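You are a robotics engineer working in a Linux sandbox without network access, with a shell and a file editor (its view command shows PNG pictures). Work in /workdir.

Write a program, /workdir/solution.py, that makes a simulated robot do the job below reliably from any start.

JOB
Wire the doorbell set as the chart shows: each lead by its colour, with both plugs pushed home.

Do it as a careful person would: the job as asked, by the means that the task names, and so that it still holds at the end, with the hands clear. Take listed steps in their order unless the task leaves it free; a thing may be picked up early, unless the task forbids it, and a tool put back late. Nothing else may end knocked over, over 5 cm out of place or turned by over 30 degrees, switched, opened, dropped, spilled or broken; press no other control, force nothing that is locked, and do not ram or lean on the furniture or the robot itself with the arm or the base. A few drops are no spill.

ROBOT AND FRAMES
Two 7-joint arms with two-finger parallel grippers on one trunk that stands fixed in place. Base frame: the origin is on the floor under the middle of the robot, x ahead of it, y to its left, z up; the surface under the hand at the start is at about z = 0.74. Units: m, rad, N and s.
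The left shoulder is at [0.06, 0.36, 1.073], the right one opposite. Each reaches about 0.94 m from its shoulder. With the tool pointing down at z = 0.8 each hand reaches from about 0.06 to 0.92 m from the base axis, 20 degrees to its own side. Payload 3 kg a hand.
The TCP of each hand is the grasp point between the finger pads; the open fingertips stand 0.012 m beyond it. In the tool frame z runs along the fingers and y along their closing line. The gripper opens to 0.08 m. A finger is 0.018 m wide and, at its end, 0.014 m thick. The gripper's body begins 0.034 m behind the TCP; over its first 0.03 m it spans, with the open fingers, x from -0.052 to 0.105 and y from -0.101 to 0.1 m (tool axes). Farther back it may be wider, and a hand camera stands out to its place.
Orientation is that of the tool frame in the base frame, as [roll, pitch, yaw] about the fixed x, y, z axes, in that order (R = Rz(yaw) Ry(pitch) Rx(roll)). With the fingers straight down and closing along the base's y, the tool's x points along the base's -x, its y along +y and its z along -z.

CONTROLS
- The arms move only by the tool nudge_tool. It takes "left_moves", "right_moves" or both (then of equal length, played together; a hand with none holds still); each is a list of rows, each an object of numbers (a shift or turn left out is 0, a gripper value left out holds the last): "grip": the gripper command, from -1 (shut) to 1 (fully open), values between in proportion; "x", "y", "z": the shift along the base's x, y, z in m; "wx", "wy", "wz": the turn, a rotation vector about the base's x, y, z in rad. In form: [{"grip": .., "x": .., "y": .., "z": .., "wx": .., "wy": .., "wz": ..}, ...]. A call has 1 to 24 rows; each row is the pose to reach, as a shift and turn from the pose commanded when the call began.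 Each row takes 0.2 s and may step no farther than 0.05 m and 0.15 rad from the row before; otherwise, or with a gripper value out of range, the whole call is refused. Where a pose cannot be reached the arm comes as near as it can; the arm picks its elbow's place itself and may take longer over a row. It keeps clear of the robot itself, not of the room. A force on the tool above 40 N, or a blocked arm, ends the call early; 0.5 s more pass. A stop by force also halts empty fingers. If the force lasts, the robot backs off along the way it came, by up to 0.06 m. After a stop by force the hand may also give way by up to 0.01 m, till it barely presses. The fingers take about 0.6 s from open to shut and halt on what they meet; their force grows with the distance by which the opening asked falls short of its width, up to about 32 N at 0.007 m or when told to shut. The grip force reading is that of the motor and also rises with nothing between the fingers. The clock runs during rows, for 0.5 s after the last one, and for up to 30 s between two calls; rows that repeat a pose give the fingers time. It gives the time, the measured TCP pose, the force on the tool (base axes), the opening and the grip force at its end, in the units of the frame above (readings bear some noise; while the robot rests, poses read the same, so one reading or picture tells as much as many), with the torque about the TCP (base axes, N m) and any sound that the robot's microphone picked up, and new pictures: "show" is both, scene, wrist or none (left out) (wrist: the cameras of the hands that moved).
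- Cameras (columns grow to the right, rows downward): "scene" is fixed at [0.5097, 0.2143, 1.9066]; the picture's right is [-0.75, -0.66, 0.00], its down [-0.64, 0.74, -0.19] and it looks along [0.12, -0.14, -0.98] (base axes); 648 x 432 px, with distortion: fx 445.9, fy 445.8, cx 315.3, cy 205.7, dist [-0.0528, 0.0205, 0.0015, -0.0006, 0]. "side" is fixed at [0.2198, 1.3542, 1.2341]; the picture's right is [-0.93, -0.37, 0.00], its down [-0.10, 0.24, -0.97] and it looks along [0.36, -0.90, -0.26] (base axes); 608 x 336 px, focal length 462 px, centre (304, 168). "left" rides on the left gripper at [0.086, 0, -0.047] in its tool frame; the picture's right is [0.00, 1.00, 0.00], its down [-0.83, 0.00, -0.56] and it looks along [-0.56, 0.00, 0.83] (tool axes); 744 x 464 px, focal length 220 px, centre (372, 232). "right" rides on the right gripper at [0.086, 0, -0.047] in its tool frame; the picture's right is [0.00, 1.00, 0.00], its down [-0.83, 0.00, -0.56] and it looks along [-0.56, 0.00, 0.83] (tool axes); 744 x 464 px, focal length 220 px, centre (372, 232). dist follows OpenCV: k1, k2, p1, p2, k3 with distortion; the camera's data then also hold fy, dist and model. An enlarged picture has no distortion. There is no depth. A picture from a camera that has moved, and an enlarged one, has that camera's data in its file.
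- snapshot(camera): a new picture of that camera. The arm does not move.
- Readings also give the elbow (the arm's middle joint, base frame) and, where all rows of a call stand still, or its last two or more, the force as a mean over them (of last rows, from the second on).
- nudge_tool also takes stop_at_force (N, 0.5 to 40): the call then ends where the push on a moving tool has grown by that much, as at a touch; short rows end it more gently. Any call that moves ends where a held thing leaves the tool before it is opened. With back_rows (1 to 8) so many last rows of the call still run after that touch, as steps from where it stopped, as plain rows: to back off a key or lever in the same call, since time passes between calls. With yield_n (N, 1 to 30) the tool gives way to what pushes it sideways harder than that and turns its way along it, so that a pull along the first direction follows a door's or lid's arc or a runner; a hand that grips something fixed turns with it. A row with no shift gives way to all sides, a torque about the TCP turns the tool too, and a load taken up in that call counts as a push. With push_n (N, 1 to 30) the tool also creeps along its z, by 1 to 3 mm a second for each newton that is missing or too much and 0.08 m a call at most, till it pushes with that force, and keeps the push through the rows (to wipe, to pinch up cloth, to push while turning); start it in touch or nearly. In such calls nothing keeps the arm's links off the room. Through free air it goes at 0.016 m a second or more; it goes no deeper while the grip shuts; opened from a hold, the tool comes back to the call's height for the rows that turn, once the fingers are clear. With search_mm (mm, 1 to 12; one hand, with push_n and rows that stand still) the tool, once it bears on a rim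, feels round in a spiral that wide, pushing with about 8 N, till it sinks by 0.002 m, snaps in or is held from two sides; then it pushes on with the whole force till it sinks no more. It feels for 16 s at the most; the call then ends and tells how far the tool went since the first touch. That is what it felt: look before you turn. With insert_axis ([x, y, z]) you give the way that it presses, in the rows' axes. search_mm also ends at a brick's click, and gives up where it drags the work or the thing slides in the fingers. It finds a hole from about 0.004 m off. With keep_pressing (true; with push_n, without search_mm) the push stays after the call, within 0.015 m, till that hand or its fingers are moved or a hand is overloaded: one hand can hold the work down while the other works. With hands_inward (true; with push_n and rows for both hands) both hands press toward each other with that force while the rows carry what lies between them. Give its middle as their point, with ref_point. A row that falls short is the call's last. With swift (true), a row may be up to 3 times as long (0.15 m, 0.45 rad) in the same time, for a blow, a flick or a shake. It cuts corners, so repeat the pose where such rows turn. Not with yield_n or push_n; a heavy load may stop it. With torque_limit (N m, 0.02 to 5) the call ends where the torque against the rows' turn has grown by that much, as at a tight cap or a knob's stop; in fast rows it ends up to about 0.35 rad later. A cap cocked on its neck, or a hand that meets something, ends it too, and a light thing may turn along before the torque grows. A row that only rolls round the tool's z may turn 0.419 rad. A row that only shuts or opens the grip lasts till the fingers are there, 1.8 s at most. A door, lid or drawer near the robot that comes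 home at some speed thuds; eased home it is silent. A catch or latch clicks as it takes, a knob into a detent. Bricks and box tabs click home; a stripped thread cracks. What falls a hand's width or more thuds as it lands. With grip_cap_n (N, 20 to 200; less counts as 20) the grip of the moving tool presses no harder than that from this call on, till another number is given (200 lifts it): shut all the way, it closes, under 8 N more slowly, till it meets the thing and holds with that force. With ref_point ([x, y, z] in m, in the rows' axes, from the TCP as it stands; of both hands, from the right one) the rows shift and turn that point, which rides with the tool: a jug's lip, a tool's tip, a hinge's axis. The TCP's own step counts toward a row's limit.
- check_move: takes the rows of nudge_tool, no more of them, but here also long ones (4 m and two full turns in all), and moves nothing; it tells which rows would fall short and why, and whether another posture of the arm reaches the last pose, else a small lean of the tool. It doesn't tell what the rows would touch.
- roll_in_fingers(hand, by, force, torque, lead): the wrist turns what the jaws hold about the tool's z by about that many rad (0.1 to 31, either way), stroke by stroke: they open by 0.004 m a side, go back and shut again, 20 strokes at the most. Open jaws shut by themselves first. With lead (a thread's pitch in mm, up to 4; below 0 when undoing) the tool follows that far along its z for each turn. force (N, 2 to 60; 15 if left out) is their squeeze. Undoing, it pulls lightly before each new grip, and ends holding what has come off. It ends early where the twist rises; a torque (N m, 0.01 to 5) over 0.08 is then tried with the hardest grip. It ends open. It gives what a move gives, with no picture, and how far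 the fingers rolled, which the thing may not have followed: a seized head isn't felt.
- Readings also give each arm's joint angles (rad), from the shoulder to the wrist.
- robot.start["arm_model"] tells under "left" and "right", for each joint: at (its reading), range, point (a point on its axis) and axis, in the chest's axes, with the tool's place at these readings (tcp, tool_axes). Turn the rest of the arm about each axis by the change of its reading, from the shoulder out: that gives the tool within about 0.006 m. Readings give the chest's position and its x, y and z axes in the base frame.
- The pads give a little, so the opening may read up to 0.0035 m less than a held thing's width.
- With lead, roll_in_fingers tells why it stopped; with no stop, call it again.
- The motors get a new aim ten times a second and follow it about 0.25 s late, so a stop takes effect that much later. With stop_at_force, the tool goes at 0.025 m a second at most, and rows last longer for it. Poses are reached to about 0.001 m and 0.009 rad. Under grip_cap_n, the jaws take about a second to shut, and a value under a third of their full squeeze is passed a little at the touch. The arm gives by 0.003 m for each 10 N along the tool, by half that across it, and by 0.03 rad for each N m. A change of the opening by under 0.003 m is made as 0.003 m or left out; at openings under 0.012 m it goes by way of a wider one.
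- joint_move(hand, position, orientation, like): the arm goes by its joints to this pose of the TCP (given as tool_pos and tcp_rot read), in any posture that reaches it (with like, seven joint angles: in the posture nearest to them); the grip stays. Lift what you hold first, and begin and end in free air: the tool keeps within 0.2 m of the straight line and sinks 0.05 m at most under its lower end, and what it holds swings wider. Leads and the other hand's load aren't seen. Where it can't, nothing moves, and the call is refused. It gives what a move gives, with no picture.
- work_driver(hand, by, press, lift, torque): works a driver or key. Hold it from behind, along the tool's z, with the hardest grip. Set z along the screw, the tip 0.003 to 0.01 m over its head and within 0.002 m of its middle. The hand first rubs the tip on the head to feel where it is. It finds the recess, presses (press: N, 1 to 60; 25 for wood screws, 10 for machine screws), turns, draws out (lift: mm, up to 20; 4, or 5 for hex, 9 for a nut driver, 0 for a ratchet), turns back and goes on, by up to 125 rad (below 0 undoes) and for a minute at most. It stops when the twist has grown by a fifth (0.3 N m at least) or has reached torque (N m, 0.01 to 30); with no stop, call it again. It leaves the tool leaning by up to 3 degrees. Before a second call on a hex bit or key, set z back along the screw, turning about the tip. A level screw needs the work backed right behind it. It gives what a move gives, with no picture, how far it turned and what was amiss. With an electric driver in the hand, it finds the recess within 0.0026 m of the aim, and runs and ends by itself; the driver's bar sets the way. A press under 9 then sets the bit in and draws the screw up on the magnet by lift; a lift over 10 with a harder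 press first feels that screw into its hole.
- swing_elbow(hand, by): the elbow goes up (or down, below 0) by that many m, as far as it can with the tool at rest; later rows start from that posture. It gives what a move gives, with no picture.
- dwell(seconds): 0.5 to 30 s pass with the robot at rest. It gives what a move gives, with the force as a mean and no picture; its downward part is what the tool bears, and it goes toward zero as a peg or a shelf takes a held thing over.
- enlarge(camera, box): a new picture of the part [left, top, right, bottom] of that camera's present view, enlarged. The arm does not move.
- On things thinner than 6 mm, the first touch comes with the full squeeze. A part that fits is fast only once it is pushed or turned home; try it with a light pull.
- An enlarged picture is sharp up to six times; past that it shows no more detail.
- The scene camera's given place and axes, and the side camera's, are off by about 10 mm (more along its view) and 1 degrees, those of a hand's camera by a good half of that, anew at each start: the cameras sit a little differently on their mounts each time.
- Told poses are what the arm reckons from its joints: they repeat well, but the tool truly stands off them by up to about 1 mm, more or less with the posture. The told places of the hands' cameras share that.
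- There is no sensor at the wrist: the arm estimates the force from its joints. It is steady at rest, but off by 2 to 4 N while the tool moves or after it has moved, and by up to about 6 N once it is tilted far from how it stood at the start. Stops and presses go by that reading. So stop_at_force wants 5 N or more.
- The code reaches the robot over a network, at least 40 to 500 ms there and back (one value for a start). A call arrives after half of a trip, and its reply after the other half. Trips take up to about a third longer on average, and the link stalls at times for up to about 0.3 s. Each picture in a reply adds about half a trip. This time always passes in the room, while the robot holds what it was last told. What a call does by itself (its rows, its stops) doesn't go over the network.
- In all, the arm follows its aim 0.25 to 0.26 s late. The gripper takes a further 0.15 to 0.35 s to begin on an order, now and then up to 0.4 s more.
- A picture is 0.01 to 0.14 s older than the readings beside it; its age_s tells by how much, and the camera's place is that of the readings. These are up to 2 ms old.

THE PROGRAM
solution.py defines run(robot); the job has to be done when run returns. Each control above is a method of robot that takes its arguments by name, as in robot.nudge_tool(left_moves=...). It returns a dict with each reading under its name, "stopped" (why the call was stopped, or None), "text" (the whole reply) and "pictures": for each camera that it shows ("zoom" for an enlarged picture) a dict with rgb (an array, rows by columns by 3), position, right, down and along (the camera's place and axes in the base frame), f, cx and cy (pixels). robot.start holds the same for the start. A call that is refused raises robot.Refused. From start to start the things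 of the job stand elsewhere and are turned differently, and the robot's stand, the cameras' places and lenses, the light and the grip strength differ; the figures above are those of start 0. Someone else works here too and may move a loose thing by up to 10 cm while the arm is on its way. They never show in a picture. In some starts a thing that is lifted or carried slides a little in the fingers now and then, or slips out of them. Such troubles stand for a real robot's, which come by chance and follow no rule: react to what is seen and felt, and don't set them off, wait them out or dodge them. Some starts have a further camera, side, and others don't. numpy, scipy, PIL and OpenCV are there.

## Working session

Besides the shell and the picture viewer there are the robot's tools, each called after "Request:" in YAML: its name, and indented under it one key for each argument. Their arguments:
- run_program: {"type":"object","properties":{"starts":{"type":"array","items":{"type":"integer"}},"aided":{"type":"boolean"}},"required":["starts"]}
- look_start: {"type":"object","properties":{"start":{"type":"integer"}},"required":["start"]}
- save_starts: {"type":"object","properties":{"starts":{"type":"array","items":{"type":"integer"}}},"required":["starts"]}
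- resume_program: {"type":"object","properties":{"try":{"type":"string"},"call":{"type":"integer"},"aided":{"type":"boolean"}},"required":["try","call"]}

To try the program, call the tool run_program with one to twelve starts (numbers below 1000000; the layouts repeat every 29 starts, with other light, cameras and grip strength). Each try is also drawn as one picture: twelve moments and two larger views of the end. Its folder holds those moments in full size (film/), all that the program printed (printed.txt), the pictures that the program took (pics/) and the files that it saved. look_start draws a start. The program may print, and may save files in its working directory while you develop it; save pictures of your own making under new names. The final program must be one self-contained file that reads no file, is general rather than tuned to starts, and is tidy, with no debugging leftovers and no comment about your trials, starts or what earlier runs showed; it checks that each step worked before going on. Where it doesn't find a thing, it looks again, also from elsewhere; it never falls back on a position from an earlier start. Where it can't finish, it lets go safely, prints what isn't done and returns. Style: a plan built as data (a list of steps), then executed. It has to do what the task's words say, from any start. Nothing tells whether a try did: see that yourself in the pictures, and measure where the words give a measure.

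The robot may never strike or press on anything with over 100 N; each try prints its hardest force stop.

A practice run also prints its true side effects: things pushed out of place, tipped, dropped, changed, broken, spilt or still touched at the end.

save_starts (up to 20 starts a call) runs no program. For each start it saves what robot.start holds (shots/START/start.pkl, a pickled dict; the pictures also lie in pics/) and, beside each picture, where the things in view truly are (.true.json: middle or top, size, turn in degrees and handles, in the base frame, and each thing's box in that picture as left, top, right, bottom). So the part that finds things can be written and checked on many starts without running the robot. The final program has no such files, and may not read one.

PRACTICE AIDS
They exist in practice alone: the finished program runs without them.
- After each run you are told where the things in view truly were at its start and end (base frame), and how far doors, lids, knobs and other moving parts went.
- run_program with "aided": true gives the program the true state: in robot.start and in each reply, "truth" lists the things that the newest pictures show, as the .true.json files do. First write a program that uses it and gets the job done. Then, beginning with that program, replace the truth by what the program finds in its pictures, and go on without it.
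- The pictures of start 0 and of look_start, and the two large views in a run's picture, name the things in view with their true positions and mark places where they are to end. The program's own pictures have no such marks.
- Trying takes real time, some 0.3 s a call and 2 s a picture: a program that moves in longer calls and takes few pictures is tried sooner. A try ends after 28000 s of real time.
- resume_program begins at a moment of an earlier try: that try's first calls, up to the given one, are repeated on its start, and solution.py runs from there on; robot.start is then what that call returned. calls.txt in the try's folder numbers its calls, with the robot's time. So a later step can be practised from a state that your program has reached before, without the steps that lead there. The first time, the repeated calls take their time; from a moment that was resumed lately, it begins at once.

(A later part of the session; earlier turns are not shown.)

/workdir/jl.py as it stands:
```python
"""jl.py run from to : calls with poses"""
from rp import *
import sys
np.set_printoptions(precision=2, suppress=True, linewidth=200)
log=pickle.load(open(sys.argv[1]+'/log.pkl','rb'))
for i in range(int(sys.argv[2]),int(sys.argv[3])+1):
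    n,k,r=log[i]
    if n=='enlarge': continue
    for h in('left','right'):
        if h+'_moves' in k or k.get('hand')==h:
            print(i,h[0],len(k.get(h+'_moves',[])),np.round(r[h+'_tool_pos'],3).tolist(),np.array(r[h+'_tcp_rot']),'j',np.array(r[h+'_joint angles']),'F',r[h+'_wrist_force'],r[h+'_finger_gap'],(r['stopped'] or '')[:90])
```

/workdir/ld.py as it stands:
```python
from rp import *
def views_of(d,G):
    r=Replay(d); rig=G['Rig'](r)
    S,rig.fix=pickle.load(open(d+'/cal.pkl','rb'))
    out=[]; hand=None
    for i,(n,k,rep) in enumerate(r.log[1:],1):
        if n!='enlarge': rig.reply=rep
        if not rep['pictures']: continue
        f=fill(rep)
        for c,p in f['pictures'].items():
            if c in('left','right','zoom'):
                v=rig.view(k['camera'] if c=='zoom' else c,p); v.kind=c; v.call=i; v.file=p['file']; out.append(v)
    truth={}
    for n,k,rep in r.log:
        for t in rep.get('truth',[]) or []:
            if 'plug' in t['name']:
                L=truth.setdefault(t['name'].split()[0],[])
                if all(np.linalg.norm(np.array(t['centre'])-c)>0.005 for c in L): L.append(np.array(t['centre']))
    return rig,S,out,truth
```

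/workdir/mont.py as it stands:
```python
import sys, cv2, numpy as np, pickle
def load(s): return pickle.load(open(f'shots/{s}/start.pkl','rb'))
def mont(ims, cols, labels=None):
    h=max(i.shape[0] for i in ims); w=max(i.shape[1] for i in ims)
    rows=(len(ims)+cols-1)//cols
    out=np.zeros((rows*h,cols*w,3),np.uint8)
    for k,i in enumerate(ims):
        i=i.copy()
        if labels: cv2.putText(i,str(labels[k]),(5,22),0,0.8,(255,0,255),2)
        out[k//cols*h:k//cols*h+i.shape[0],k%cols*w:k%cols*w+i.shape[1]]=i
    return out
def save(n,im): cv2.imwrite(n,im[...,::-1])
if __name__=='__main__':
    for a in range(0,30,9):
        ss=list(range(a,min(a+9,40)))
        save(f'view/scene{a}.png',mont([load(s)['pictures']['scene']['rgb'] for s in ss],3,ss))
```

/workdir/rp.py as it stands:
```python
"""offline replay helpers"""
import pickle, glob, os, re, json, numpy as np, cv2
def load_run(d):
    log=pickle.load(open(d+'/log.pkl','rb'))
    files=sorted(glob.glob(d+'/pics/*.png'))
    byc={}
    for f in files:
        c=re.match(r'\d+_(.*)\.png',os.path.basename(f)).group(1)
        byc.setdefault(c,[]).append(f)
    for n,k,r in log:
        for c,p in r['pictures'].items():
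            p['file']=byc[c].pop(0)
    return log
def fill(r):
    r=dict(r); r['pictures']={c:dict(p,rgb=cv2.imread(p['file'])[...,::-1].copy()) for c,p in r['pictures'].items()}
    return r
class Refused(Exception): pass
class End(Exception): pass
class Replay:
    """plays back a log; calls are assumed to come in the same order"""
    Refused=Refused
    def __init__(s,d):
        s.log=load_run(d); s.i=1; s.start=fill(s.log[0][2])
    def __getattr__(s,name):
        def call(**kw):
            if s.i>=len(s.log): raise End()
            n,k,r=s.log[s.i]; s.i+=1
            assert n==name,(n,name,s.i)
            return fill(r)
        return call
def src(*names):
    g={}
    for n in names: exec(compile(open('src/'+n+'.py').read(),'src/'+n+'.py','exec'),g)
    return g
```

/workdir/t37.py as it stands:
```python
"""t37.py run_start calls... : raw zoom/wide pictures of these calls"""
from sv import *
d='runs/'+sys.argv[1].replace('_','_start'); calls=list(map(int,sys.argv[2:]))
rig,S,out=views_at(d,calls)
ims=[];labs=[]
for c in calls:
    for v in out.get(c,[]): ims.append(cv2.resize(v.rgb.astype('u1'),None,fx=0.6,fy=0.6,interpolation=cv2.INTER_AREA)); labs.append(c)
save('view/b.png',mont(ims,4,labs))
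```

View /workdir/view/a.png

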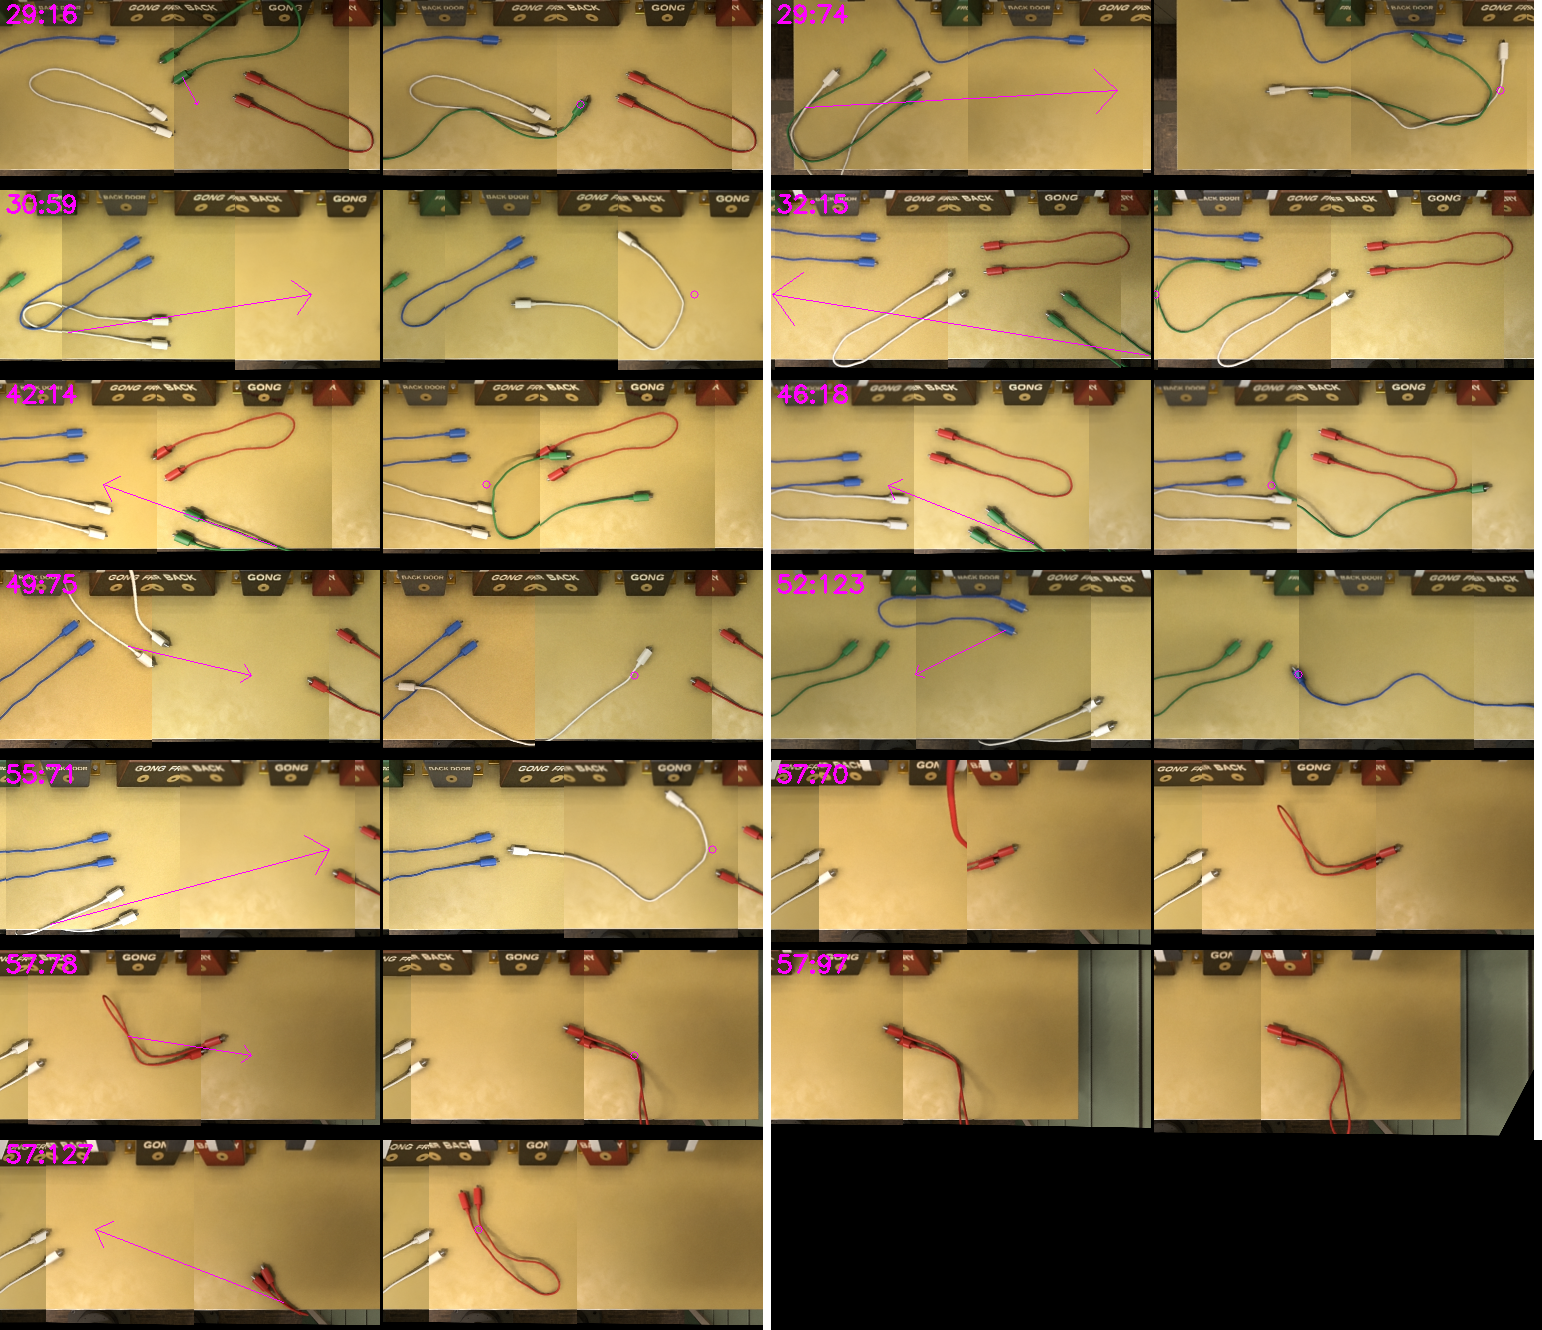

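```bash
cd /workdir && awk -F'[][]' '$2>=48 && $2<=150' runs/013_start57/dev.txt | cut -c1-170; python jl.py runs/013_start57 57 70 | cut -c1-170; python t37.py 013_57 53 55 69 70; python sv.py 013_57:45:50 013_57:100:150
```

```text
[51] lies green 2 [0.034 0.092   inf 0.048]
[51] ok lay_out ['green']
[51] # haul red t=126 [ 0.706 -0.362  1.675] 1.8 right cable 0.35 [0.001 0.003] -1.6 [ 0.598 -0.431  1.05 ] [ 0.466 -0.661]
[56] cable 0.91 -0.001 -0.002 -0.0
[59] down True 0.0004 [-0.4, 0.3, -0.1]
[60] shut 0.0016 0.0016 38.7 [0.6, 0.0, -0.6]
[62] carried None 0.0012 [-0.6, 0.4, -0.6] []
[62] FAIL the lead is not squarely between the fingers
[70] # fetch red t=174 [ 0.62  -0.366 -2.429] 3.9 right cable 0.0 [0. 0.] 3.1 [ 0.618 -0.076 -0.5  ] [ 0.598 -0.581]
[75] cable 0.0 0.0 0.0 -0.0
[75] FAIL the red cable does not show where it was
[78] # fetch red t=191 [ 0.607 -0.284 -2.642] 2.5 right cable 0.0 [0. 0.] 3.1 [ 0.588 -0.13  -0.5  ] [ 0.568 -0.531]
[83] cable 1.0 0.0 0.0 -0.15
[86] down True 0.0008 [-1.6, -0.3, -1.0]
[87] shut 0.0017 0.0024 39.7 [-1.4, 0.1, -1.0]
[89] carried None 0.0024 [-1.2, 0.2, -0.8] []
[91] carried None 0.0024 [-0.5, 0.0, -0.9] []
[97] # fetch red t=240 [ 0.485 -0.544  0.036] 1.3 right cable 0.0 [0. 0.] 0.0 [ 0.588 -0.679  0.5  ] [ 0.568 -0.331]
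[102] cable 0.99 0.002 0.0 -0.15
[105] down True 0.004 [-2.2, 1.1, 1.2]
[106] shut 0.0053 0.0 30.3 [-2.2, 1.2, -1.0]
[106] FAIL the lead is not squarely between the fingers
[110] # haul red t=265 [ 0.438 -0.533  0.195] 1.2 right cable 0.0 [ 0.011 -0.022] 0.0 [ 0.598 -0.431  1.05 ] [ 0.466 -0.661]
[115] cable 0.73 0.0 0.042 -0.0
[117] down False -0.0006 [-0.4, 0.1, 0.2]
[118] shut -0.0005 0.0022 39.4 [-0.6, 0.1, 0.1]
[120] carried None 0.0022 [-1.4, 0.6, 0.6] []
[122] carried None 0.0022 [-1.2, 0.6, 1.2] []
[127] # fetch red t=302 [ 0.452 -0.559  0.936] 2.9 right cable 0.0 [0. 0.] 0.0 [ 0.618 -0.663  0.5  ] [ 0.598 -0.181]
[132] cable 1.0 0.0 0.004 -0.0
[135] down True 0.0003 [0.4, -0.9, 0.3]
[136] shut 0.0013 0.0032 38.7 [0.7, -1.0, 0.3]
[138] carried None 0.0031 [-1.1, 0.3, -0.4] []
[140] carried None 0.0031 [-0.5, 0.0, 1.3] []
[146] lies red 1 [0.282 1.025 0.526 0.027]
[146] # haul red t=349 [ 0.477 -0.338  0.99 ] 0.1 right cable 0.0 [0.002 0.002] 1.3 [ 0.598 -0.431  1.05 ] [ 0.466 -0.661]
57 r 3 [0.702, -0.363, 0.779] [ 3.14  0.35 -3.05] j [-0.1   0.69  0.08  2.06 -0.07  0.05 -0.07] F [-0.3, -0.5, 0.2] 0.0274 
58 r 5 [0.702, -0.363, 0.76] [ 3.14  0.35 -3.05] j [-0.1   0.74  0.07  2.04 -0.07  0.02 -0.07] F [-1.3, 0.7, -0.6] 0.0274 
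59 r 9 [0.701, -0.363, 0.755] [ 3.14  0.35 -3.05] j [-0.09  0.75  0.07  2.03 -0.07  0.01 -0.07] F [-0.4, 0.3, -0.1] 0.0273 stopped in row 7 (right hand): the force on the
60 r 3 [0.702, -0.363, 0.756] [-3.13  0.35 -3.05] j [-0.08  0.74  0.06  2.03 -0.08  0.02 -0.06] F [0.6, 0.0, -0.6] 0.0016 
61 r 22 [0.64, -0.226, 1.12] [3.13 0.35 3.13] j [ 0.17 -0.06  0.07  2.12 -0.12  0.74  0.33] F [-0.6, 1.9, -1.2] 0.0012 
62 r 10 [0.598, -0.432, 1.12] [3.14 0.35 2.62] j [-0.03 -0.2  -0.07  2.27 -0.22  0.76  0.56] F [-0.6, 0.4, -0.6] 0.0012 
63 r 22 [0.588, -0.431, 1.02] [-3.14  0.35  2.62] j [-0.06 -0.1  -0.07  2.43 -0.29  0.5   0.64] F [-0.8, -0.5, -0.9] 0.0013 
64 r 22 [0.589, -0.431, 0.912] [-3.14  0.35  2.62] j [-0.06  0.14 -0.1   2.47 -0.49  0.23  0.83] F [0.1, 0.5, -1.0] 0.0012 
65 r 22 [0.589, -0.432, 0.802] [-3.14  0.35  2.62] j [ 0.13  0.47 -0.34  2.4  -0.7  -0.04  1.08] F [-0.1, 0.5, -0.9] 0.0013 
66 r 9 [0.589, -0.431, 0.762] [-3.14  0.35  2.62] j [ 0.2   0.6  -0.4   2.35 -0.68 -0.13  1.11] F [-0.8, 1.1, -0.7] 0.0013 
67 r 1 [0.589, -0.431, 0.762] [-3.14  0.35  2.62] j [ 0.2   0.6  -0.4   2.35 -0.68 -0.13  1.11] F [-0.6, 1.1, -0.6] 0.0303 
68 r 7 [0.588, -0.431, 0.881] [-3.14  0.35  2.62] j [-0.01  0.22 -0.17  2.46 -0.56  0.15  0.9 ] F [-1.1, 0.1, -0.1] 0.0303 
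69 l 12 [0.628, 0.099, 0.94] [ 3.14 -0.3   3.14] j [-0.43  0.89  1.11  1.59 -0.62  1.41  0.8 ] F [-1.0, 1.8, -1.1] 0.0303 
69 r 12 [0.628, -0.262, 0.94] [ 3.14 -0.3   3.14] j [-0.12  0.41  0.3   1.83 -0.07  1.21  0.22] F [-0.4, -0.2, 0.3] 0.0303 
70 l 7 [0.629, 0.339, 0.94] [-3.14 -0.3   3.14] j [-0.94  0.76  1.17  1.82 -0.64  1.38  0.46] F [1.1, 3.5, 2.0] 0.0303 
70 r 7 [0.629, -0.501, 0.94] [-3.14 -0.3  -3.14] j [-0.35  0.43  0.14  1.79 -0.13  1.23 -0.15] F [-1.2, 0.5, 0.3] 0.0303 
```

View /workdir/view/b.png

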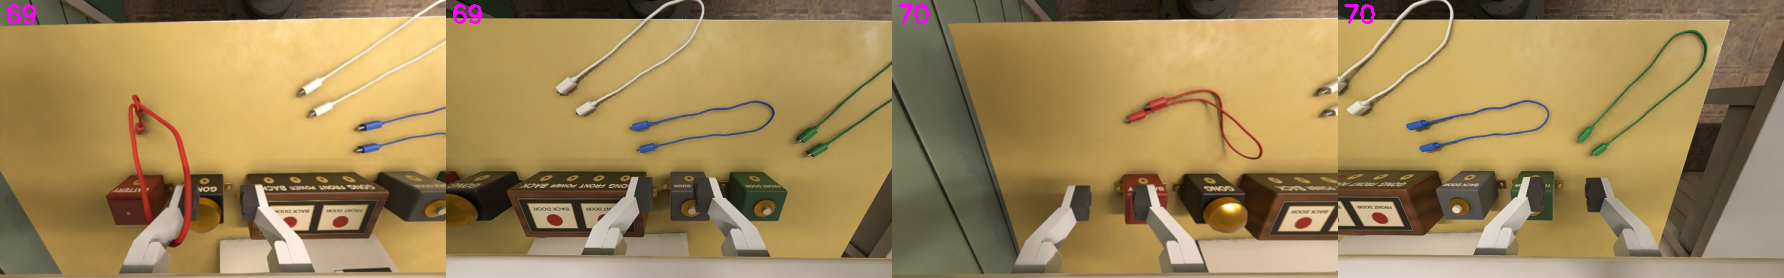

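```bash
cd /workdir && wc -l src/*.py && cat src/a_head.py src/b_robot.py
```

```text
  116 src/a_head.py
  159 src/b_robot.py
   88 src/c_chart.py
  124 src/c_sockets.py
  127 src/d_bench.py
   19 src/dev_rec.py
  207 src/e_plugs.py
  246 src/f_grasp.py
  398 src/g_job.py
   23 src/h_run.py
   28 src/x_collect.py
   20 src/x_try.py
 1555 total
"""Wire the doorbell set as its chart shows.

The hands first calibrate their cameras on the brass rings of the sockets and read the chart. The
plan is then one step for each lead and a closing check of all plugs.

A pose is (x, y, z, yaw, pitch) in the base frame, with a roll appended where it matters. A plug's frame has its origin in the middle of
the body and x toward the pin. A hand's frame has its origin at the TCP, x away from the camera,
y along the closing line and z from the fingertips to the wrist.
"""
import contextlib
import itertools

import cv2
import numpy as np
from scipy import ndimage
from scipy.optimize import least_squares, linear_sum_assignment
from scipy.sparse.csgraph import dijkstra
from scipy.spatial import cKDTree
from scipy.spatial.transform import Rotation

TABLE_Z = 0.74
SOCKET_HEIGHT = 0.030
SOCKET_COUNT = 8
RING_RADIUS = 0.0104
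BOX_HALF_WIDTH, WIDE_BOX_DEPTH, BOX_HEIGHT, BOX_TOP_HEIGHT = 0.038, 0.11, 0.068, 0.034
PLUG_HALF_LENGTH, PLUG_HALF_WIDTH, PIN_LENGTH = 0.015, 0.0075, 0.010
LEAD_LENGTH, FOLDED_LENGTH, CABLE_HEIGHT = 0.565, 0.265, 0.003
COLOURS = ("red", "green", "blue", "white")

SIDES = {"left": 1, "right": -1}
OPENING = 0.030
GIVE = 0.0003
TOOL_TO_HAND = np.diag([-1.0, 1.0, -1.0])


class Failure(Exception):
    """A move or a check did not turn out as planned."""


def other_than(hand):
    return next(other for other in SIDES if other != hand)


# ---------------------------------------------------------------- geometry

def axes_of(pose):
    """The rotation matrix of a pose."""
    cy, sy, cp, sp = np.cos(pose[3]), np.sin(pose[3]), np.cos(pose[4]), np.sin(pose[4])
    axes = np.array([[cy * cp, -sy, -cy * sp], [sy * cp, cy, -sy * sp], [sp, 0.0, cp]])
    if len(pose) == 5:
        return axes
    return axes @ np.array([[1, 0, 0], [0, np.cos(pose[5]), -np.sin(pose[5])], [0, np.sin(pose[5]), np.cos(pose[5])]])


def placed(pose, points):
    """Points given in the frame of a pose, in the base frame."""
    return np.asarray(points) @ axes_of(pose).T + pose[:3]


def moved(pose, x=0.0, y=0.0, z=0.0, yaw=0.0, pitch=0.0):
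    return np.asarray(pose, float) + (x, y, z, yaw, pitch)


def wrapped(angle):
    return (angle + np.pi) % (2 * np.pi) - np.pi


def grid(xs, ys, zs):
    """All combinations of the coordinates, with the given ones that vary as leading axes."""
    return np.squeeze(np.stack(np.meshgrid(xs, ys, zs, indexing="ij"), -1)).astype(float)


class View:
    """A picture of a hand's camera. `fix` is the camera's shift and turn from its told place."""

    def __init__(self, picture, fix):
        self.rgb = np.asarray(picture["rgb"], np.float32)
        self.focal = picture["f"]
        self.centre = np.array([picture["cx"], picture["cy"]])
        self.told_origin = np.array(picture["position"], float)
        told = np.column_stack([picture["right"], picture["down"], picture["along"]])
        self.told_axes = Rotation.from_matrix(told).as_matrix()
        self.correct(fix)

    def correct(self, fix):
        self.origin = self.told_origin + self.told_axes @ fix[:3]
        self.axes = self.told_axes @ Rotation.from_rotvec(fix[3:]).as_matrix()

    def project(self, points):
        local = (np.asarray(points) - self.origin) @ self.axes
        return self.centre + self.focal * local[..., :2] / np.maximum(local[..., 2:], 1e-3)

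    def read(self, image, pixels, outside=0.0):
        """The values of an image at fractional pixels."""
        flat = (pixels.reshape(-1, 2) - 0.5).astype(np.float32)
        rows = np.resize(flat, (len(flat) // 1024 + 1, 1024, 2))
        values = cv2.remap(image, rows, None, cv2.INTER_LINEAR, borderValue=(outside,) * 4)
        return values.reshape(len(rows) * 1024, -1)[:len(flat)].reshape(pixels.shape[:-1] + image.shape[2:])

    def sample(self, image, points, outside=0.0):
        """The values of an image where points of the room show in it."""
        return self.read(image, self.project(points), outside)

    def cover(self, solids, margin=0):
        """The mask of the pixels covered by convex solids, each given by its corners."""
        mask = np.zeros(self.rgb.shape[:2], np.uint8)
        for corners in solids:
            depth = (corners - self.origin) @ self.axes[:, 2] - 0.02
            cuts = [corners[i] + (corners[j] - corners[i]) * depth[i] / (depth[i] - depth[j])
                    for i in np.flatnonzero(depth > 0) for j in np.flatnonzero(depth <= 0)]
            if depth.max() > 0:
                pixels = self.project(np.vstack([corners[depth > 0], *cuts])) - 0.5
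                cv2.fillConvexPoly(mask, cv2.convexHull(np.round(pixels).astype(np.int32)), 1)
        return cv2.dilate(mask, np.ones((2 * margin + 1,) * 2, np.uint8)) > 0


# ---------------------------------------------------------------- the robot

class Rig:
    """The two arms and their cameras, worked in terms of poses."""

    def __init__(self, robot):
        self.robot = robot
        self.reply = robot.start
        self.sounds = []
        self.wall_y = -np.inf
        self.fix = {hand: np.zeros(6) for hand in SIDES}
        self.shoulder, self.wide, self.mount = {}, {}, {}
        for hand in SIDES:
            joint = robot.start["arm_model"][hand]["point"][0]
            self.shoulder[hand] = np.add(robot.start["chest position"], joint)
            self.wide[hand] = wide = View(robot.start["pictures"][hand], self.fix[hand])
            axes, tcp = self.axes(hand), self.pose(hand)[:3]
            self.mount[hand] = (axes.T @ (wide.origin - tcp), axes.T @ wide.axes)

    def axes(self, hand):
        return Rotation.from_euler("xyz", self.reply[hand + "_tcp_rot"]).as_matrix() @ TOOL_TO_HAND

    def pose(self, hand):
        """The measured pose, its yaw unwrapped the way the wrist is wound."""
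        axes, tcp = self.axes(hand), self.reply[hand + "_tool_pos"]
        wound = self.bearing(hand, tcp) + SIDES[hand] * self.reply[hand + "_joint angles"][6]
        yaw = wound + wrapped(np.arctan2(-axes[0, 1], axes[1, 1]) - wound)
        return np.array([*tcp, yaw, np.arctan2(axes[2, 0], axes[2, 2])])

    def gap(self, hand):
        return self.reply[hand + "_finger_gap"]

    def heard(self, sound):
        """Whether a sound has come since this was last asked."""
        before, self.sounds = self.sounds, [line for line in self.sounds if sound not in line]
        return before != self.sounds

    def is_bent_back(self, hand):
        """Whether the arm's shoulder has turned over, which brings its first joint to the end of its range."""
        return self.reply[hand + "_joint angles"][1] < 0

    def bearing(self, hand, point):
        return np.arctan2(point[1] - self.shoulder[hand][1], point[0] - self.shoulder[hand][0])

    def camera_in_hand(self, hand):
        """The calibrated place and axes of the camera in the hand's frame."""
        (origin, axes), fix = self.mount[hand], self.fix[hand]
        return origin + axes @ fix[:3], axes @ Rotation.from_rotvec(fix[3:]).as_matrix()

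    def within_reach(self, hand, pose):
        """The pose with the yaw at which the wrist can take it, or None if the arm cannot."""
        side, bearing = SIDES[hand], self.bearing(hand, pose)
        wrist_turn = wrapped(side * (pose[3] - bearing) + 0.75) - 0.75
        flange = (placed(pose, (0, 0, 0.207)) - self.shoulder[hand]) @ axes_of(pose)
        stretch = np.hypot(np.hypot(flange[0], flange[1]) - 0.088, flange[2])
        if stretch > 0.70 or not -3.45 < wrist_turn < 1.9:
            return None
        return np.array([*pose[:3], bearing + side * wrist_turn, pose[4]])

    def call(self, control, **arguments):
        """Use one of the robot's controls. Returns why it stopped early, if so."""
        try:
            self.reply = getattr(self.robot, control)(**arguments)
        except self.robot.Refused as refusal:
            raise Failure(f"a move was refused ({refusal})") from refusal
        self.sounds += [line for line in self.reply["text"].splitlines() if line.startswith("heard")]
        return self.reply["stopped"]

    def nudge(self, hand, rows, **options):
        return self.call("nudge_tool", **{hand + "_moves": rows}, **options)

    def mind_wall(self, poses):
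        """Whether the right elbow nears the wall on the way through the poses. If so, it is drawn in first."""
        tool, elbow = self.pose("right"), np.array(self.reply["right_elbow"])
        if elbow[1] + 0.38 * min(0.0, poses[:, 1].min() - tool[1]) > self.wall_y + 0.29:
            return False
        if (elbow - self.shoulder["right"]) @ axes_of((0, 0, 0, self.bearing("right", tool), 0))[:, 1] < -0.03:
            with contextlib.suppress(Failure):
                self.call("swing_elbow", hand="right", by=0.1)
            dev('swing', elbow, np.array(self.reply["right_elbow"]), (self.pose("right") - tool).round(3), self.reply['time_s'])
        return True

    def move(self, paths, step=0.04, opening=None, show="none", **options):
        """Lead each hand of `paths` through its poses, all at once. Returns why it stopped early, if so."""
        tracks, bases = {}, {}
        for hand, poses in paths.items():
            bases[hand] = (self.pose(hand)[:3], self.axes(hand))
            tracks[hand] = [np.append(self.pose(hand), np.arctan2(*self.axes(hand)[2, 1:]))]
            for pose in poses:
                start, end = tracks[hand][-1], np.append(pose, 0)
                size = max(np.linalg.norm((end - start)[:3]) / step, np.linalg.norm((end - start)[3:]) / 0.11)
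                tracks[hand] += list(np.linspace(start, end, int(size) + 2)[1:])
        count = max(map(len, tracks.values()))
        tracks = {hand: np.array(track[1:] + track[-1:] * (count + 1 - len(track))) for hand, track in tracks.items()}
        while count > 0:
            size = 8 if "right" in tracks and step > 0.01 and self.mind_wall(tracks["right"][:22]) else 22
            size += count == size + 1
            moves = {hand + "_moves": [self.row(bases[hand], pose, opening) for pose in track[:size]]
                     for hand, track in tracks.items()}
            stopped = self.call("nudge_tool", show=show if size >= count else "none", **moves, **options)
            if stopped:
                return stopped
            bases = {hand: (track[:size][-1, :3], axes_of(track[:size][-1])) for hand, track in tracks.items()}
            tracks, count = {hand: track[size:] for hand, track in tracks.items()}, count - size
        return None

    @staticmethod
    def row(base, pose, opening):
        turn = Rotation.from_matrix(axes_of(pose) @ base[1].T).as_rotvec()
        row = dict(zip(("x", "y", "z", "wx", "wy", "wz"), map(float, (*(pose[:3] - base[0]), *turn))))
        return row if opening is None else dict(row, grip=opening / 0.04 - 1)

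    def is_at(self, hand, pose, slack=1):
        return bool(np.all(np.abs(self.pose(hand) - pose) < slack * np.array([0.003, 0.003, 0.003, 0.04, 0.04])))

    def go(self, hand, pose, **options):
        """Move through free air and make sure that the hand arrives."""
        for _ in range(2):
            stopped = self.move({hand: [pose]}, **options)
            if self.is_at(hand, pose):
                return
            if stopped:
                break
        raise Failure(f"the {hand} hand did not arrive")

    def unwind(self, hand):
        """Raise an arm and bring it, by its joints, into the posture that it started in."""
        pose = np.array([*self.shoulder[hand] + (0.58, 0, 0.03), 0, 0])
        self.move({hand: [pose]})
        orientation = Rotation.from_matrix(axes_of(pose) @ TOOL_TO_HAND).as_euler("xyz")
        self.call("joint_move", hand=hand, position=pose[:3].tolist(), orientation=orientation.tolist(),
                  like=list(self.robot.start[hand + "_joint angles"]))

    def open_to(self, hand, opening):
        self.nudge(hand, [{"grip": opening / 0.04 - 1}])

    def view(self, hand, picture):
        view = View(picture, self.fix[hand])
        view.hand, view.hand_pose, view.gap = hand, self.pose(hand), self.gap(hand)
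        return view

    def look_from(self, poses, **options):
        """Bring each hand of `poses` to its pose and return the wide views from there."""
        stopped = self.move({hand: [pose] for hand, pose in poses.items()}, show="wrist", **options)
        if stopped:
            raise Failure(f"the hands were stopped on the way to look ({stopped})")
        return [self.view(hand, self.reply["pictures"][hand]) for hand in poses]

    def close_up(self, hand, point, zoom):
        """An enlarged view around a point, from where the hand stands."""
        wide, (origin, axes) = self.wide[hand], self.camera_in_hand(hand)
        local = ((np.asarray(point) - self.pose(hand)[:3]) @ self.axes(hand) - origin) @ axes
        size = np.array(wide.rgb.shape[1::-1])
        half = size / (2 * zoom)
        middle = np.clip(wide.centre + wide.focal * local[:2] / local[2], half, size - half)
        box = [int(round(edge)) for edge in (*(middle - half), *(middle + half))]
        return self.view(hand, self.robot.enlarge(camera=hand, box=box)["pictures"]["zoom"])
```

```bash
cd /workdir && cat src/f_grasp.py
```

```text
# ---------------------------------------------------------------- planning grasps

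#        the width held, the opening beforehand, the least and most gap of a good hold, the tips' height
WAYS = {"sides": (0.015, 0.030, 0.0115, 0.0165, 0.0043),
        "ends": (0.030, 0.045, 0.0100, 0.0400, 0.0100),
        "cable": (0.006, 0.028, 0.0012, 0.0045, 0.0003)}
LEASH = 0.40
FOLDED_LEAD = block(np.linspace(-FOLDED_LENGTH, 0.025, 16), (-0.025, 0.025), 0)


class Grasp:
    """A way to hold a lying thing: `place` and `turn` are those of the fingertips in the thing's frame."""

    def __init__(self, hand, way, place, turn, tilt, cost=0.0):
        self.hand, self.way, self.place, self.turn, self.tilt, self.cost = hand, way, place, turn, tilt, cost
        self.width, self.opening, self.least_gap, self.most_gap, self.tip_height = WAYS[way]

    def pose_at(self, thing):
        """The hand's pose when it holds the thing in this way."""
        pose = np.array([0, 0, 0, thing[3] + self.turn, self.tilt + thing[4] * np.cos(self.turn)])
        lowest = 0.012 * np.cos(self.tilt) + (0.004 if self.way == "ends" else 0.009) * abs(np.sin(self.tilt))
        corner = np.sign(self.tilt) * 0.012 * max(abs(self.tilt) - 0.25, 0)
        pose[:3] = placed(thing, (*self.place, self.tip_height + lowest - PLUG_HALF_WIDTH))
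        pose[:2] -= (axes_of(pose) @ (-corner, 0, -0.008))[:2]
        return pose

    def footprints(self, thing):
        """Points under the open fingertips and on their way as they close."""
        across = np.linspace(self.width / 2 + 0.005, self.opening / 2 + 0.014, 5)
        return placed(self.pose_at(thing), block((-0.009, -0.003, 0.003, 0.009), np.append(across, -across), -0.012))


def plug_grasps(hand, cost=0.0):
    """The grasps that serve to lay a plug elsewhere."""
    for turn, tilt, along in itertools.product((0, np.pi), (0.2, 0.0, -0.2, 0.35), (0, -0.008, 0.008)):
        yield Grasp(hand, "sides", (along, 0), turn, tilt, cost + abs(tilt - 0.1) + 40 * abs(along))
    for side, skew, tilt in itertools.product((-1, 1), (0, -0.2, 0.2, -0.4, 0.4), (0.0, 0.15, 0.3, 0.45)):
        yield Grasp(hand, "ends", (0, 0), side * np.pi / 2 + skew, tilt, cost + 1 + 2 * tilt + 4 * abs(skew))


def cable_grasps(hand, thing, handle, cost):
    """The grasps that take a thing by its cable, at a handle."""
    place = (handle - thing)[:2] @ axes_of(thing)[:2, :2]
    for turn, tilt in itertools.product((0, np.pi), (0.0, 0.2, 0.35)):
        yield Grasp(hand, "cable", place, handle[3] + turn - thing[3], tilt, cost + 3 * tilt)


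def fitting_grasps(rig, bench, socket):
    """The grasps with which a plug can be pushed into a socket."""
    grasps = [Grasp(hand, "sides", (along, 0), 0, 0.33 if bench.has_top(socket) else 0.25, 100 * abs(along + 0.005))
              for hand in SIDES for along in (-0.005, -0.009)]
    return [grasp for grasp in grasps if rig.within_reach(grasp.hand, grasp.pose_at(bench.seat(socket))) is not None]


def fold_in(berth):
    """The pose of the fold of a lead that lies in a berth, which is the pose of the middle between its plugs."""
    return np.append(placed(berth, (-FOLDED_LENGTH, 0, 0)), berth[3:])


def crowding(points, plugs, room):
    """How deep the points come into the room around the plugs, in m."""
    depth = 0.0
    for plug in plugs:
        local = np.abs((points - plug[:3]) @ axes_of(plug))
        depth += max(0.0, room - np.linalg.norm(np.maximum(local - (0.022, 0.0075, 0.0075), 0), axis=1).min())
    return depth


def cheapest(options):
    return min(options, key=lambda option: option[0], default=(np.inf, None, None, None))


class Planner:
    """Chooses grasps and places for one lead.

    `plugs` are all plugs that the hand must keep off, and `misses` are the grasps that were tried
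    in vain, each with the hand's pose.
    """

    def __init__(self, rig, bench, layout, colour, plugs, misses):
        self.rig, self.bench, self.layout, self.colour, self.plugs, self.misses = rig, bench, layout, colour, plugs, misses
        self.room = layout.distance_from([other for other in COLOURS if other != colour])
        self.room_from_all = layout.distance_from(COLOURS)

    def reaches(self, grasp, thing, height=0.0):
        pose = moved(grasp.pose_at(thing), z=height)
        return pose[1] > self.bench.wall_y + 0.15 and self.rig.within_reach(grasp.hand, pose) is not None

    def hindrance(self, grasp, thing):
        """The cost of having the hand at the thing; infinite where it cannot be there."""
        if not self.reaches(grasp, thing):
            return np.inf
        points = placed(grasp.pose_at(thing), hand_points(grasp.opening))
        room = self.bench.clearance(points)
        if room < 0.005:
            return np.inf
        prints = grasp.footprints(thing)
        cost = 100 * max(0.0, 0.012 - room) + 2500 * crowding(np.vstack([points, prints]), self.plugs, 0.003)
        if grasp.way == "cable":
            jaws = placed(grasp.pose_at(thing), block((-0.009, 0, 0.009), np.linspace(-0.5, 0.5, 9) * grasp.opening, -0.012))
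            return (cost + 30 * np.mean(self.room_from_all(prints) < 0.001) + 10 * np.mean(self.room(prints) < 0.005)
                    + 7 * (self.room(jaws).min() < 0.003))
        covered = self.room(placed(thing, block(np.linspace(-0.015, 0.025, 9), 0, 0))).min() < 0.005
        return cost + 3 * np.mean(self.room(prints) < 0.002) + 5 * covered

    def effort(self, grasp, thing):
        pose = grasp.pose_at(thing)
        again = sum(1 + 2 * (missed.hand == grasp.hand and abs(wrapped(tried[3] - pose[3])) < 0.5)
                    for missed, tried in self.misses if missed.way == grasp.way and np.linalg.norm((tried - pose)[:2]) < 0.03)
        return grasp.cost + again + self.hindrance(grasp, thing)

    def winding(self, grasp, thing, goal):
        """The cost of the wrist's turn between two places."""
        start, end = (self.rig.within_reach(grasp.hand, grasp.pose_at(place)) for place in (thing, goal))
        return np.inf if start is None or end is None else 4.0 * (abs(end[3] - start[3]) > 3.3)

    def ranked(self, grasps, thing):
        """The grasps that can be made, each with its effort, the easiest first."""
        efforts = ((self.effort(grasp, thing), grasp) for grasp in grasps)
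        return sorted((entry for entry in efforts if np.isfinite(entry[0])), key=lambda entry: entry[0])

    # ---- the whole lead

    def berths(self, wanted):
        """Places for the folded lead near the wanted one, each with its cost."""
        for x, y, yaw in block((-0.02, 0, 0.02), np.arange(-2, 3) * 0.03, (-0.15, 0, 0.15)):
            berth = moved(wanted, x, y, yaw=yaw)
            yield self.berth_cost(berth) + 25 * np.hypot(x, y) + 2 * abs(yaw), berth

    def halfway_berths(self, hand):
        """Places for the folded lead from which the other hand can take it on, each with its cost."""
        grasp = Grasp(other_than(hand), "cable", (0, 0), 0, 0)
        for x, y, yaw in block(self.bench.face_x - np.arange(0.13, 0.26, 0.03), np.arange(-0.2, 0.21, 0.05), np.arange(-7, 8) * 0.3):
            fold = self.layout.pose((x, y), yaw)
            if all(self.reaches(grasp, moved(fold, x=0.03, y=-0.03 * SIDES[grasp.hand], yaw=-yaw), z) for z in (0, 0.3)):
                berth = np.append(placed(fold, (FOLDED_LENGTH, 0, 0)), fold[3:])
                yield 6 + self.berth_cost(berth) + 100 * max(0.0, 0.04 - self.room(fold[None])[0]), berth

    def berth_cost(self, berth):
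        points, margin = placed(berth, FOLDED_LEAD), self.bench.margin(berth)
        if margin < 0.11 or self.bench.margin(fold_in(berth)) < 0.015 or self.bench.clearance(points) < 0.02:
            return np.inf
        nearness = np.maximum(1 - self.room(points) / 0.035, 0)
        return 4 * nearness.mean() + 2 * nearness[:4].max() + 2 * nearness[-6:].max() + 30 * max(0.0, 0.15 - margin)

    def haul(self, ends, wanted):
        """How to lift the lead by its fold and lay it in the wanted berth, or halfway there.

        Returns the cost, the grasp, the fold, and the poses where the plugs land and where the fold is laid.
        """
        fold, options = self.layout.fold(self.colour, ends), []
        handles = [(np.linalg.norm((handle - fold)[:2]), handle) for handle, _ in self.layout.handles(self.colour, ends)]
        for hand in SIDES:
            grasps = self.ranked((grasp for offset, handle in handles if offset < 0.04
                                  for grasp in cable_grasps(hand, fold, handle, 50 * offset)), fold)
            direct = all(self.reaches(Grasp(hand, "cable", (0, 0), -place[3], 0), place) for place in (wanted, fold_in(wanted)))
            berths = sorted(self.berths(wanted) if direct else self.halfway_berths(hand), key=lambda entry: entry[0]) if grasps else []
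            for effort, grasp in grasps[:12]:
                for cost, berth in berths:
                    if effort > 6 or effort + cost >= cheapest(options)[0]:
                        break
                    if self.reaches(grasp, berth, 0.3):
                        goal = fold_in(berth)
                        options.append((effort + cost + self.hindrance(grasp, goal) + self.winding(grasp, fold, goal) / 4,
                                        grasp, fold, (berth, goal)))
        return cheapest(options)

    def fetch(self, ends, wanted, plug=None):
        """How to lift the lead by the given plug, or else anywhere by its cable, and stretch it out with its middle free.

        Returns the cost, the grasp, the thing that it holds, and the poses where the far plug lands and the thing is laid.
        """
        bench, options = self.bench, []
        if plug is None:
            holds = [(grasp, handle, off_middle) for handle, ways in self.layout.handles(self.colour, ends)
                     for off_middle in [min(abs(LEAD_LENGTH / 2 - ways.min()), 0.24)]
                     for hand in SIDES for grasp in cable_grasps(hand, handle, handle, 12 * off_middle)]
        else:
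            holds = [(grasp, plug, LEAD_LENGTH / 2) for hand in SIDES for grasp in plug_grasps(hand, 5)]
        holds = sorted(((self.effort(*hold[:2]), *hold) for hold in holds), key=lambda hold: hold[0])
        for effort, grasp, thing, off_middle in holds[:24]:
            length = FOLDED_LENGTH + off_middle
            for x, y, onward in block(bench.face_x - np.array([0.13, 0.16]), bench.middle_y + np.arange(-10, 11) * 0.05, (-1, 1)):
                goal = self.layout.pose((x, y), 0.5 * onward)
                landing, middle = moved(goal, x=0.02, y=-onward * length), moved(goal, x=-0.02, y=-onward * off_middle)
                cost = (effort + 4 * np.maximum(1 - self.room(np.linspace(landing, goal, 20)) / 0.035, 0).mean()
                        + 100 * max(0.0, 0.04 - self.room(middle[None])[0]) + 2 * abs(middle[1] - wanted[1])
                        + 2 * abs(landing[1] - thing[1]))
                if cost < cheapest(options)[0] and bench.margin(landing) > 0.1 and self.reaches(grasp, landing, length + 0.04):
                    options.append((cost + self.hindrance(grasp, goal) + self.winding(grasp, thing, goal) / 4,
                                    grasp, thing, (landing, goal)))
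        return cheapest(options)

    # ---- one plug

    def spots(self, plug, socket, anchor, used):
        """Places to lay the plug, each with a cost: free, well before the boxes, and reached by pulling the lead."""
        bench, trail = self.bench, placed(plug, (-0.12, 0, 0))
        for x, y, turn in block(bench.face_x - np.arange(0.11, 0.22, 0.02), bench.middle_y + np.arange(-0.45, 0.46, 0.025),
                                np.linspace(-1.2, 1.2, 7)):
            spot = self.layout.pose((x, y), plug[3] + turn)
            rear, pull, shift = placed(spot, (-0.04, 0, 0)), spot[:2] - trail[:2], np.linalg.norm((spot - plug)[:2])
            if bench.margin(rear) > 0.04 and (anchor is None or np.linalg.norm(rear - anchor[:3]) < 0.36):
                around = placed(spot, block((-0.04, -0.02, 0, 0.02), (-0.018, 0, 0.018), 0))
                yield (200 * np.maximum(0.02 - self.room(around), 0).mean() + 100 * crowding(around, self.plugs, 0.035)
                       + 2 * shift + 30 * max(0.0, 0.035 - shift) + 2 * abs(y - bench.sockets[socket, 1])
                       + 15 * max(0.0, 0.13 - np.linalg.norm(pull)) + abs(wrapped(spot[3] - np.arctan2(pull[1], pull[0])))
                       + 0.4 * abs(turn) + 15 * max(0.0, 0.13 - bench.margin(spot))
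                       + sum(2 for other in used if np.linalg.norm((other - spot)[:2]) < 0.045)), spot

    def bring(self, plug, socket, anchor, seen, used):
        """How to get a plug to its socket; `anchor` is the lead's seated plug, if any, and `used` the spots that it had.

        A grasp is not moved farther from the anchor than the shortest way along the lead allows.
        Returns the cost, the grasp, the plug, and the spot to lay it on first, if it needs one.
        """
        seat, fitting = self.bench.seat(socket), fitting_grasps(self.rig, self.bench, socket)
        best = cheapest((self.effort(grasp, plug) + self.winding(grasp, plug, seat)
                         + abs(plug[1] - self.rig.shoulder[grasp.hand][1]), grasp, plug, None) for grasp in fitting if seen)
        if best[0] < 4:
            return best
        leashes = {grasp: LEASH for hand in SIDES for grasp in plug_grasps(hand) if seen}
        for handle, ways in self.layout.handles(self.colour, [plug] if anchor is None else [plug, anchor]):
            if ways[0] < min(0.2, 1.001 * ways[-1]):
                ahead, aside = (handle - plug)[:2] @ axes_of(plug)[:2, :2]
                doubt = 6 * (abs(aside) > -0.4 * ahead)
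                leashes.update({grasp: min(LEASH - ways[0], ways[-1] - 0.02) for hand in SIDES
                                for grasp in cable_grasps(hand, plug, handle, 1.5 + 15 * ways[0] + doubt)})
        shifts = self.ranked(leashes, plug)
        for cost, spot in sorted(self.spots(plug, socket, anchor, used), key=lambda entry: entry[0]):
            if not shifts or 2 + cost + shifts[0][0] >= best[0]:
                break
            for swing, weight in ((0, 3), (-0.5, 1), (0.5, 1)):
                later = moved(spot, x=0.005, yaw=swing)
                cost += weight * min(1.5, *(self.hindrance(grasp, later) + self.winding(grasp, later, seat) for grasp in fitting[::2]))
            for effort, grasp in shifts[:60]:
                if 2 + cost + effort >= best[0]:
                    break
                span = 0.0 if anchor is None else np.linalg.norm((grasp.pose_at(spot) - anchor)[:2])
                total = 2 + cost + effort + 150 * max(0.0, span - leashes[grasp])
                if total < best[0]:
                    total += self.hindrance(grasp, spot) + self.winding(grasp, plug, spot)
                    best = cheapest([best, (total, grasp, plug, spot)])
        return best
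```

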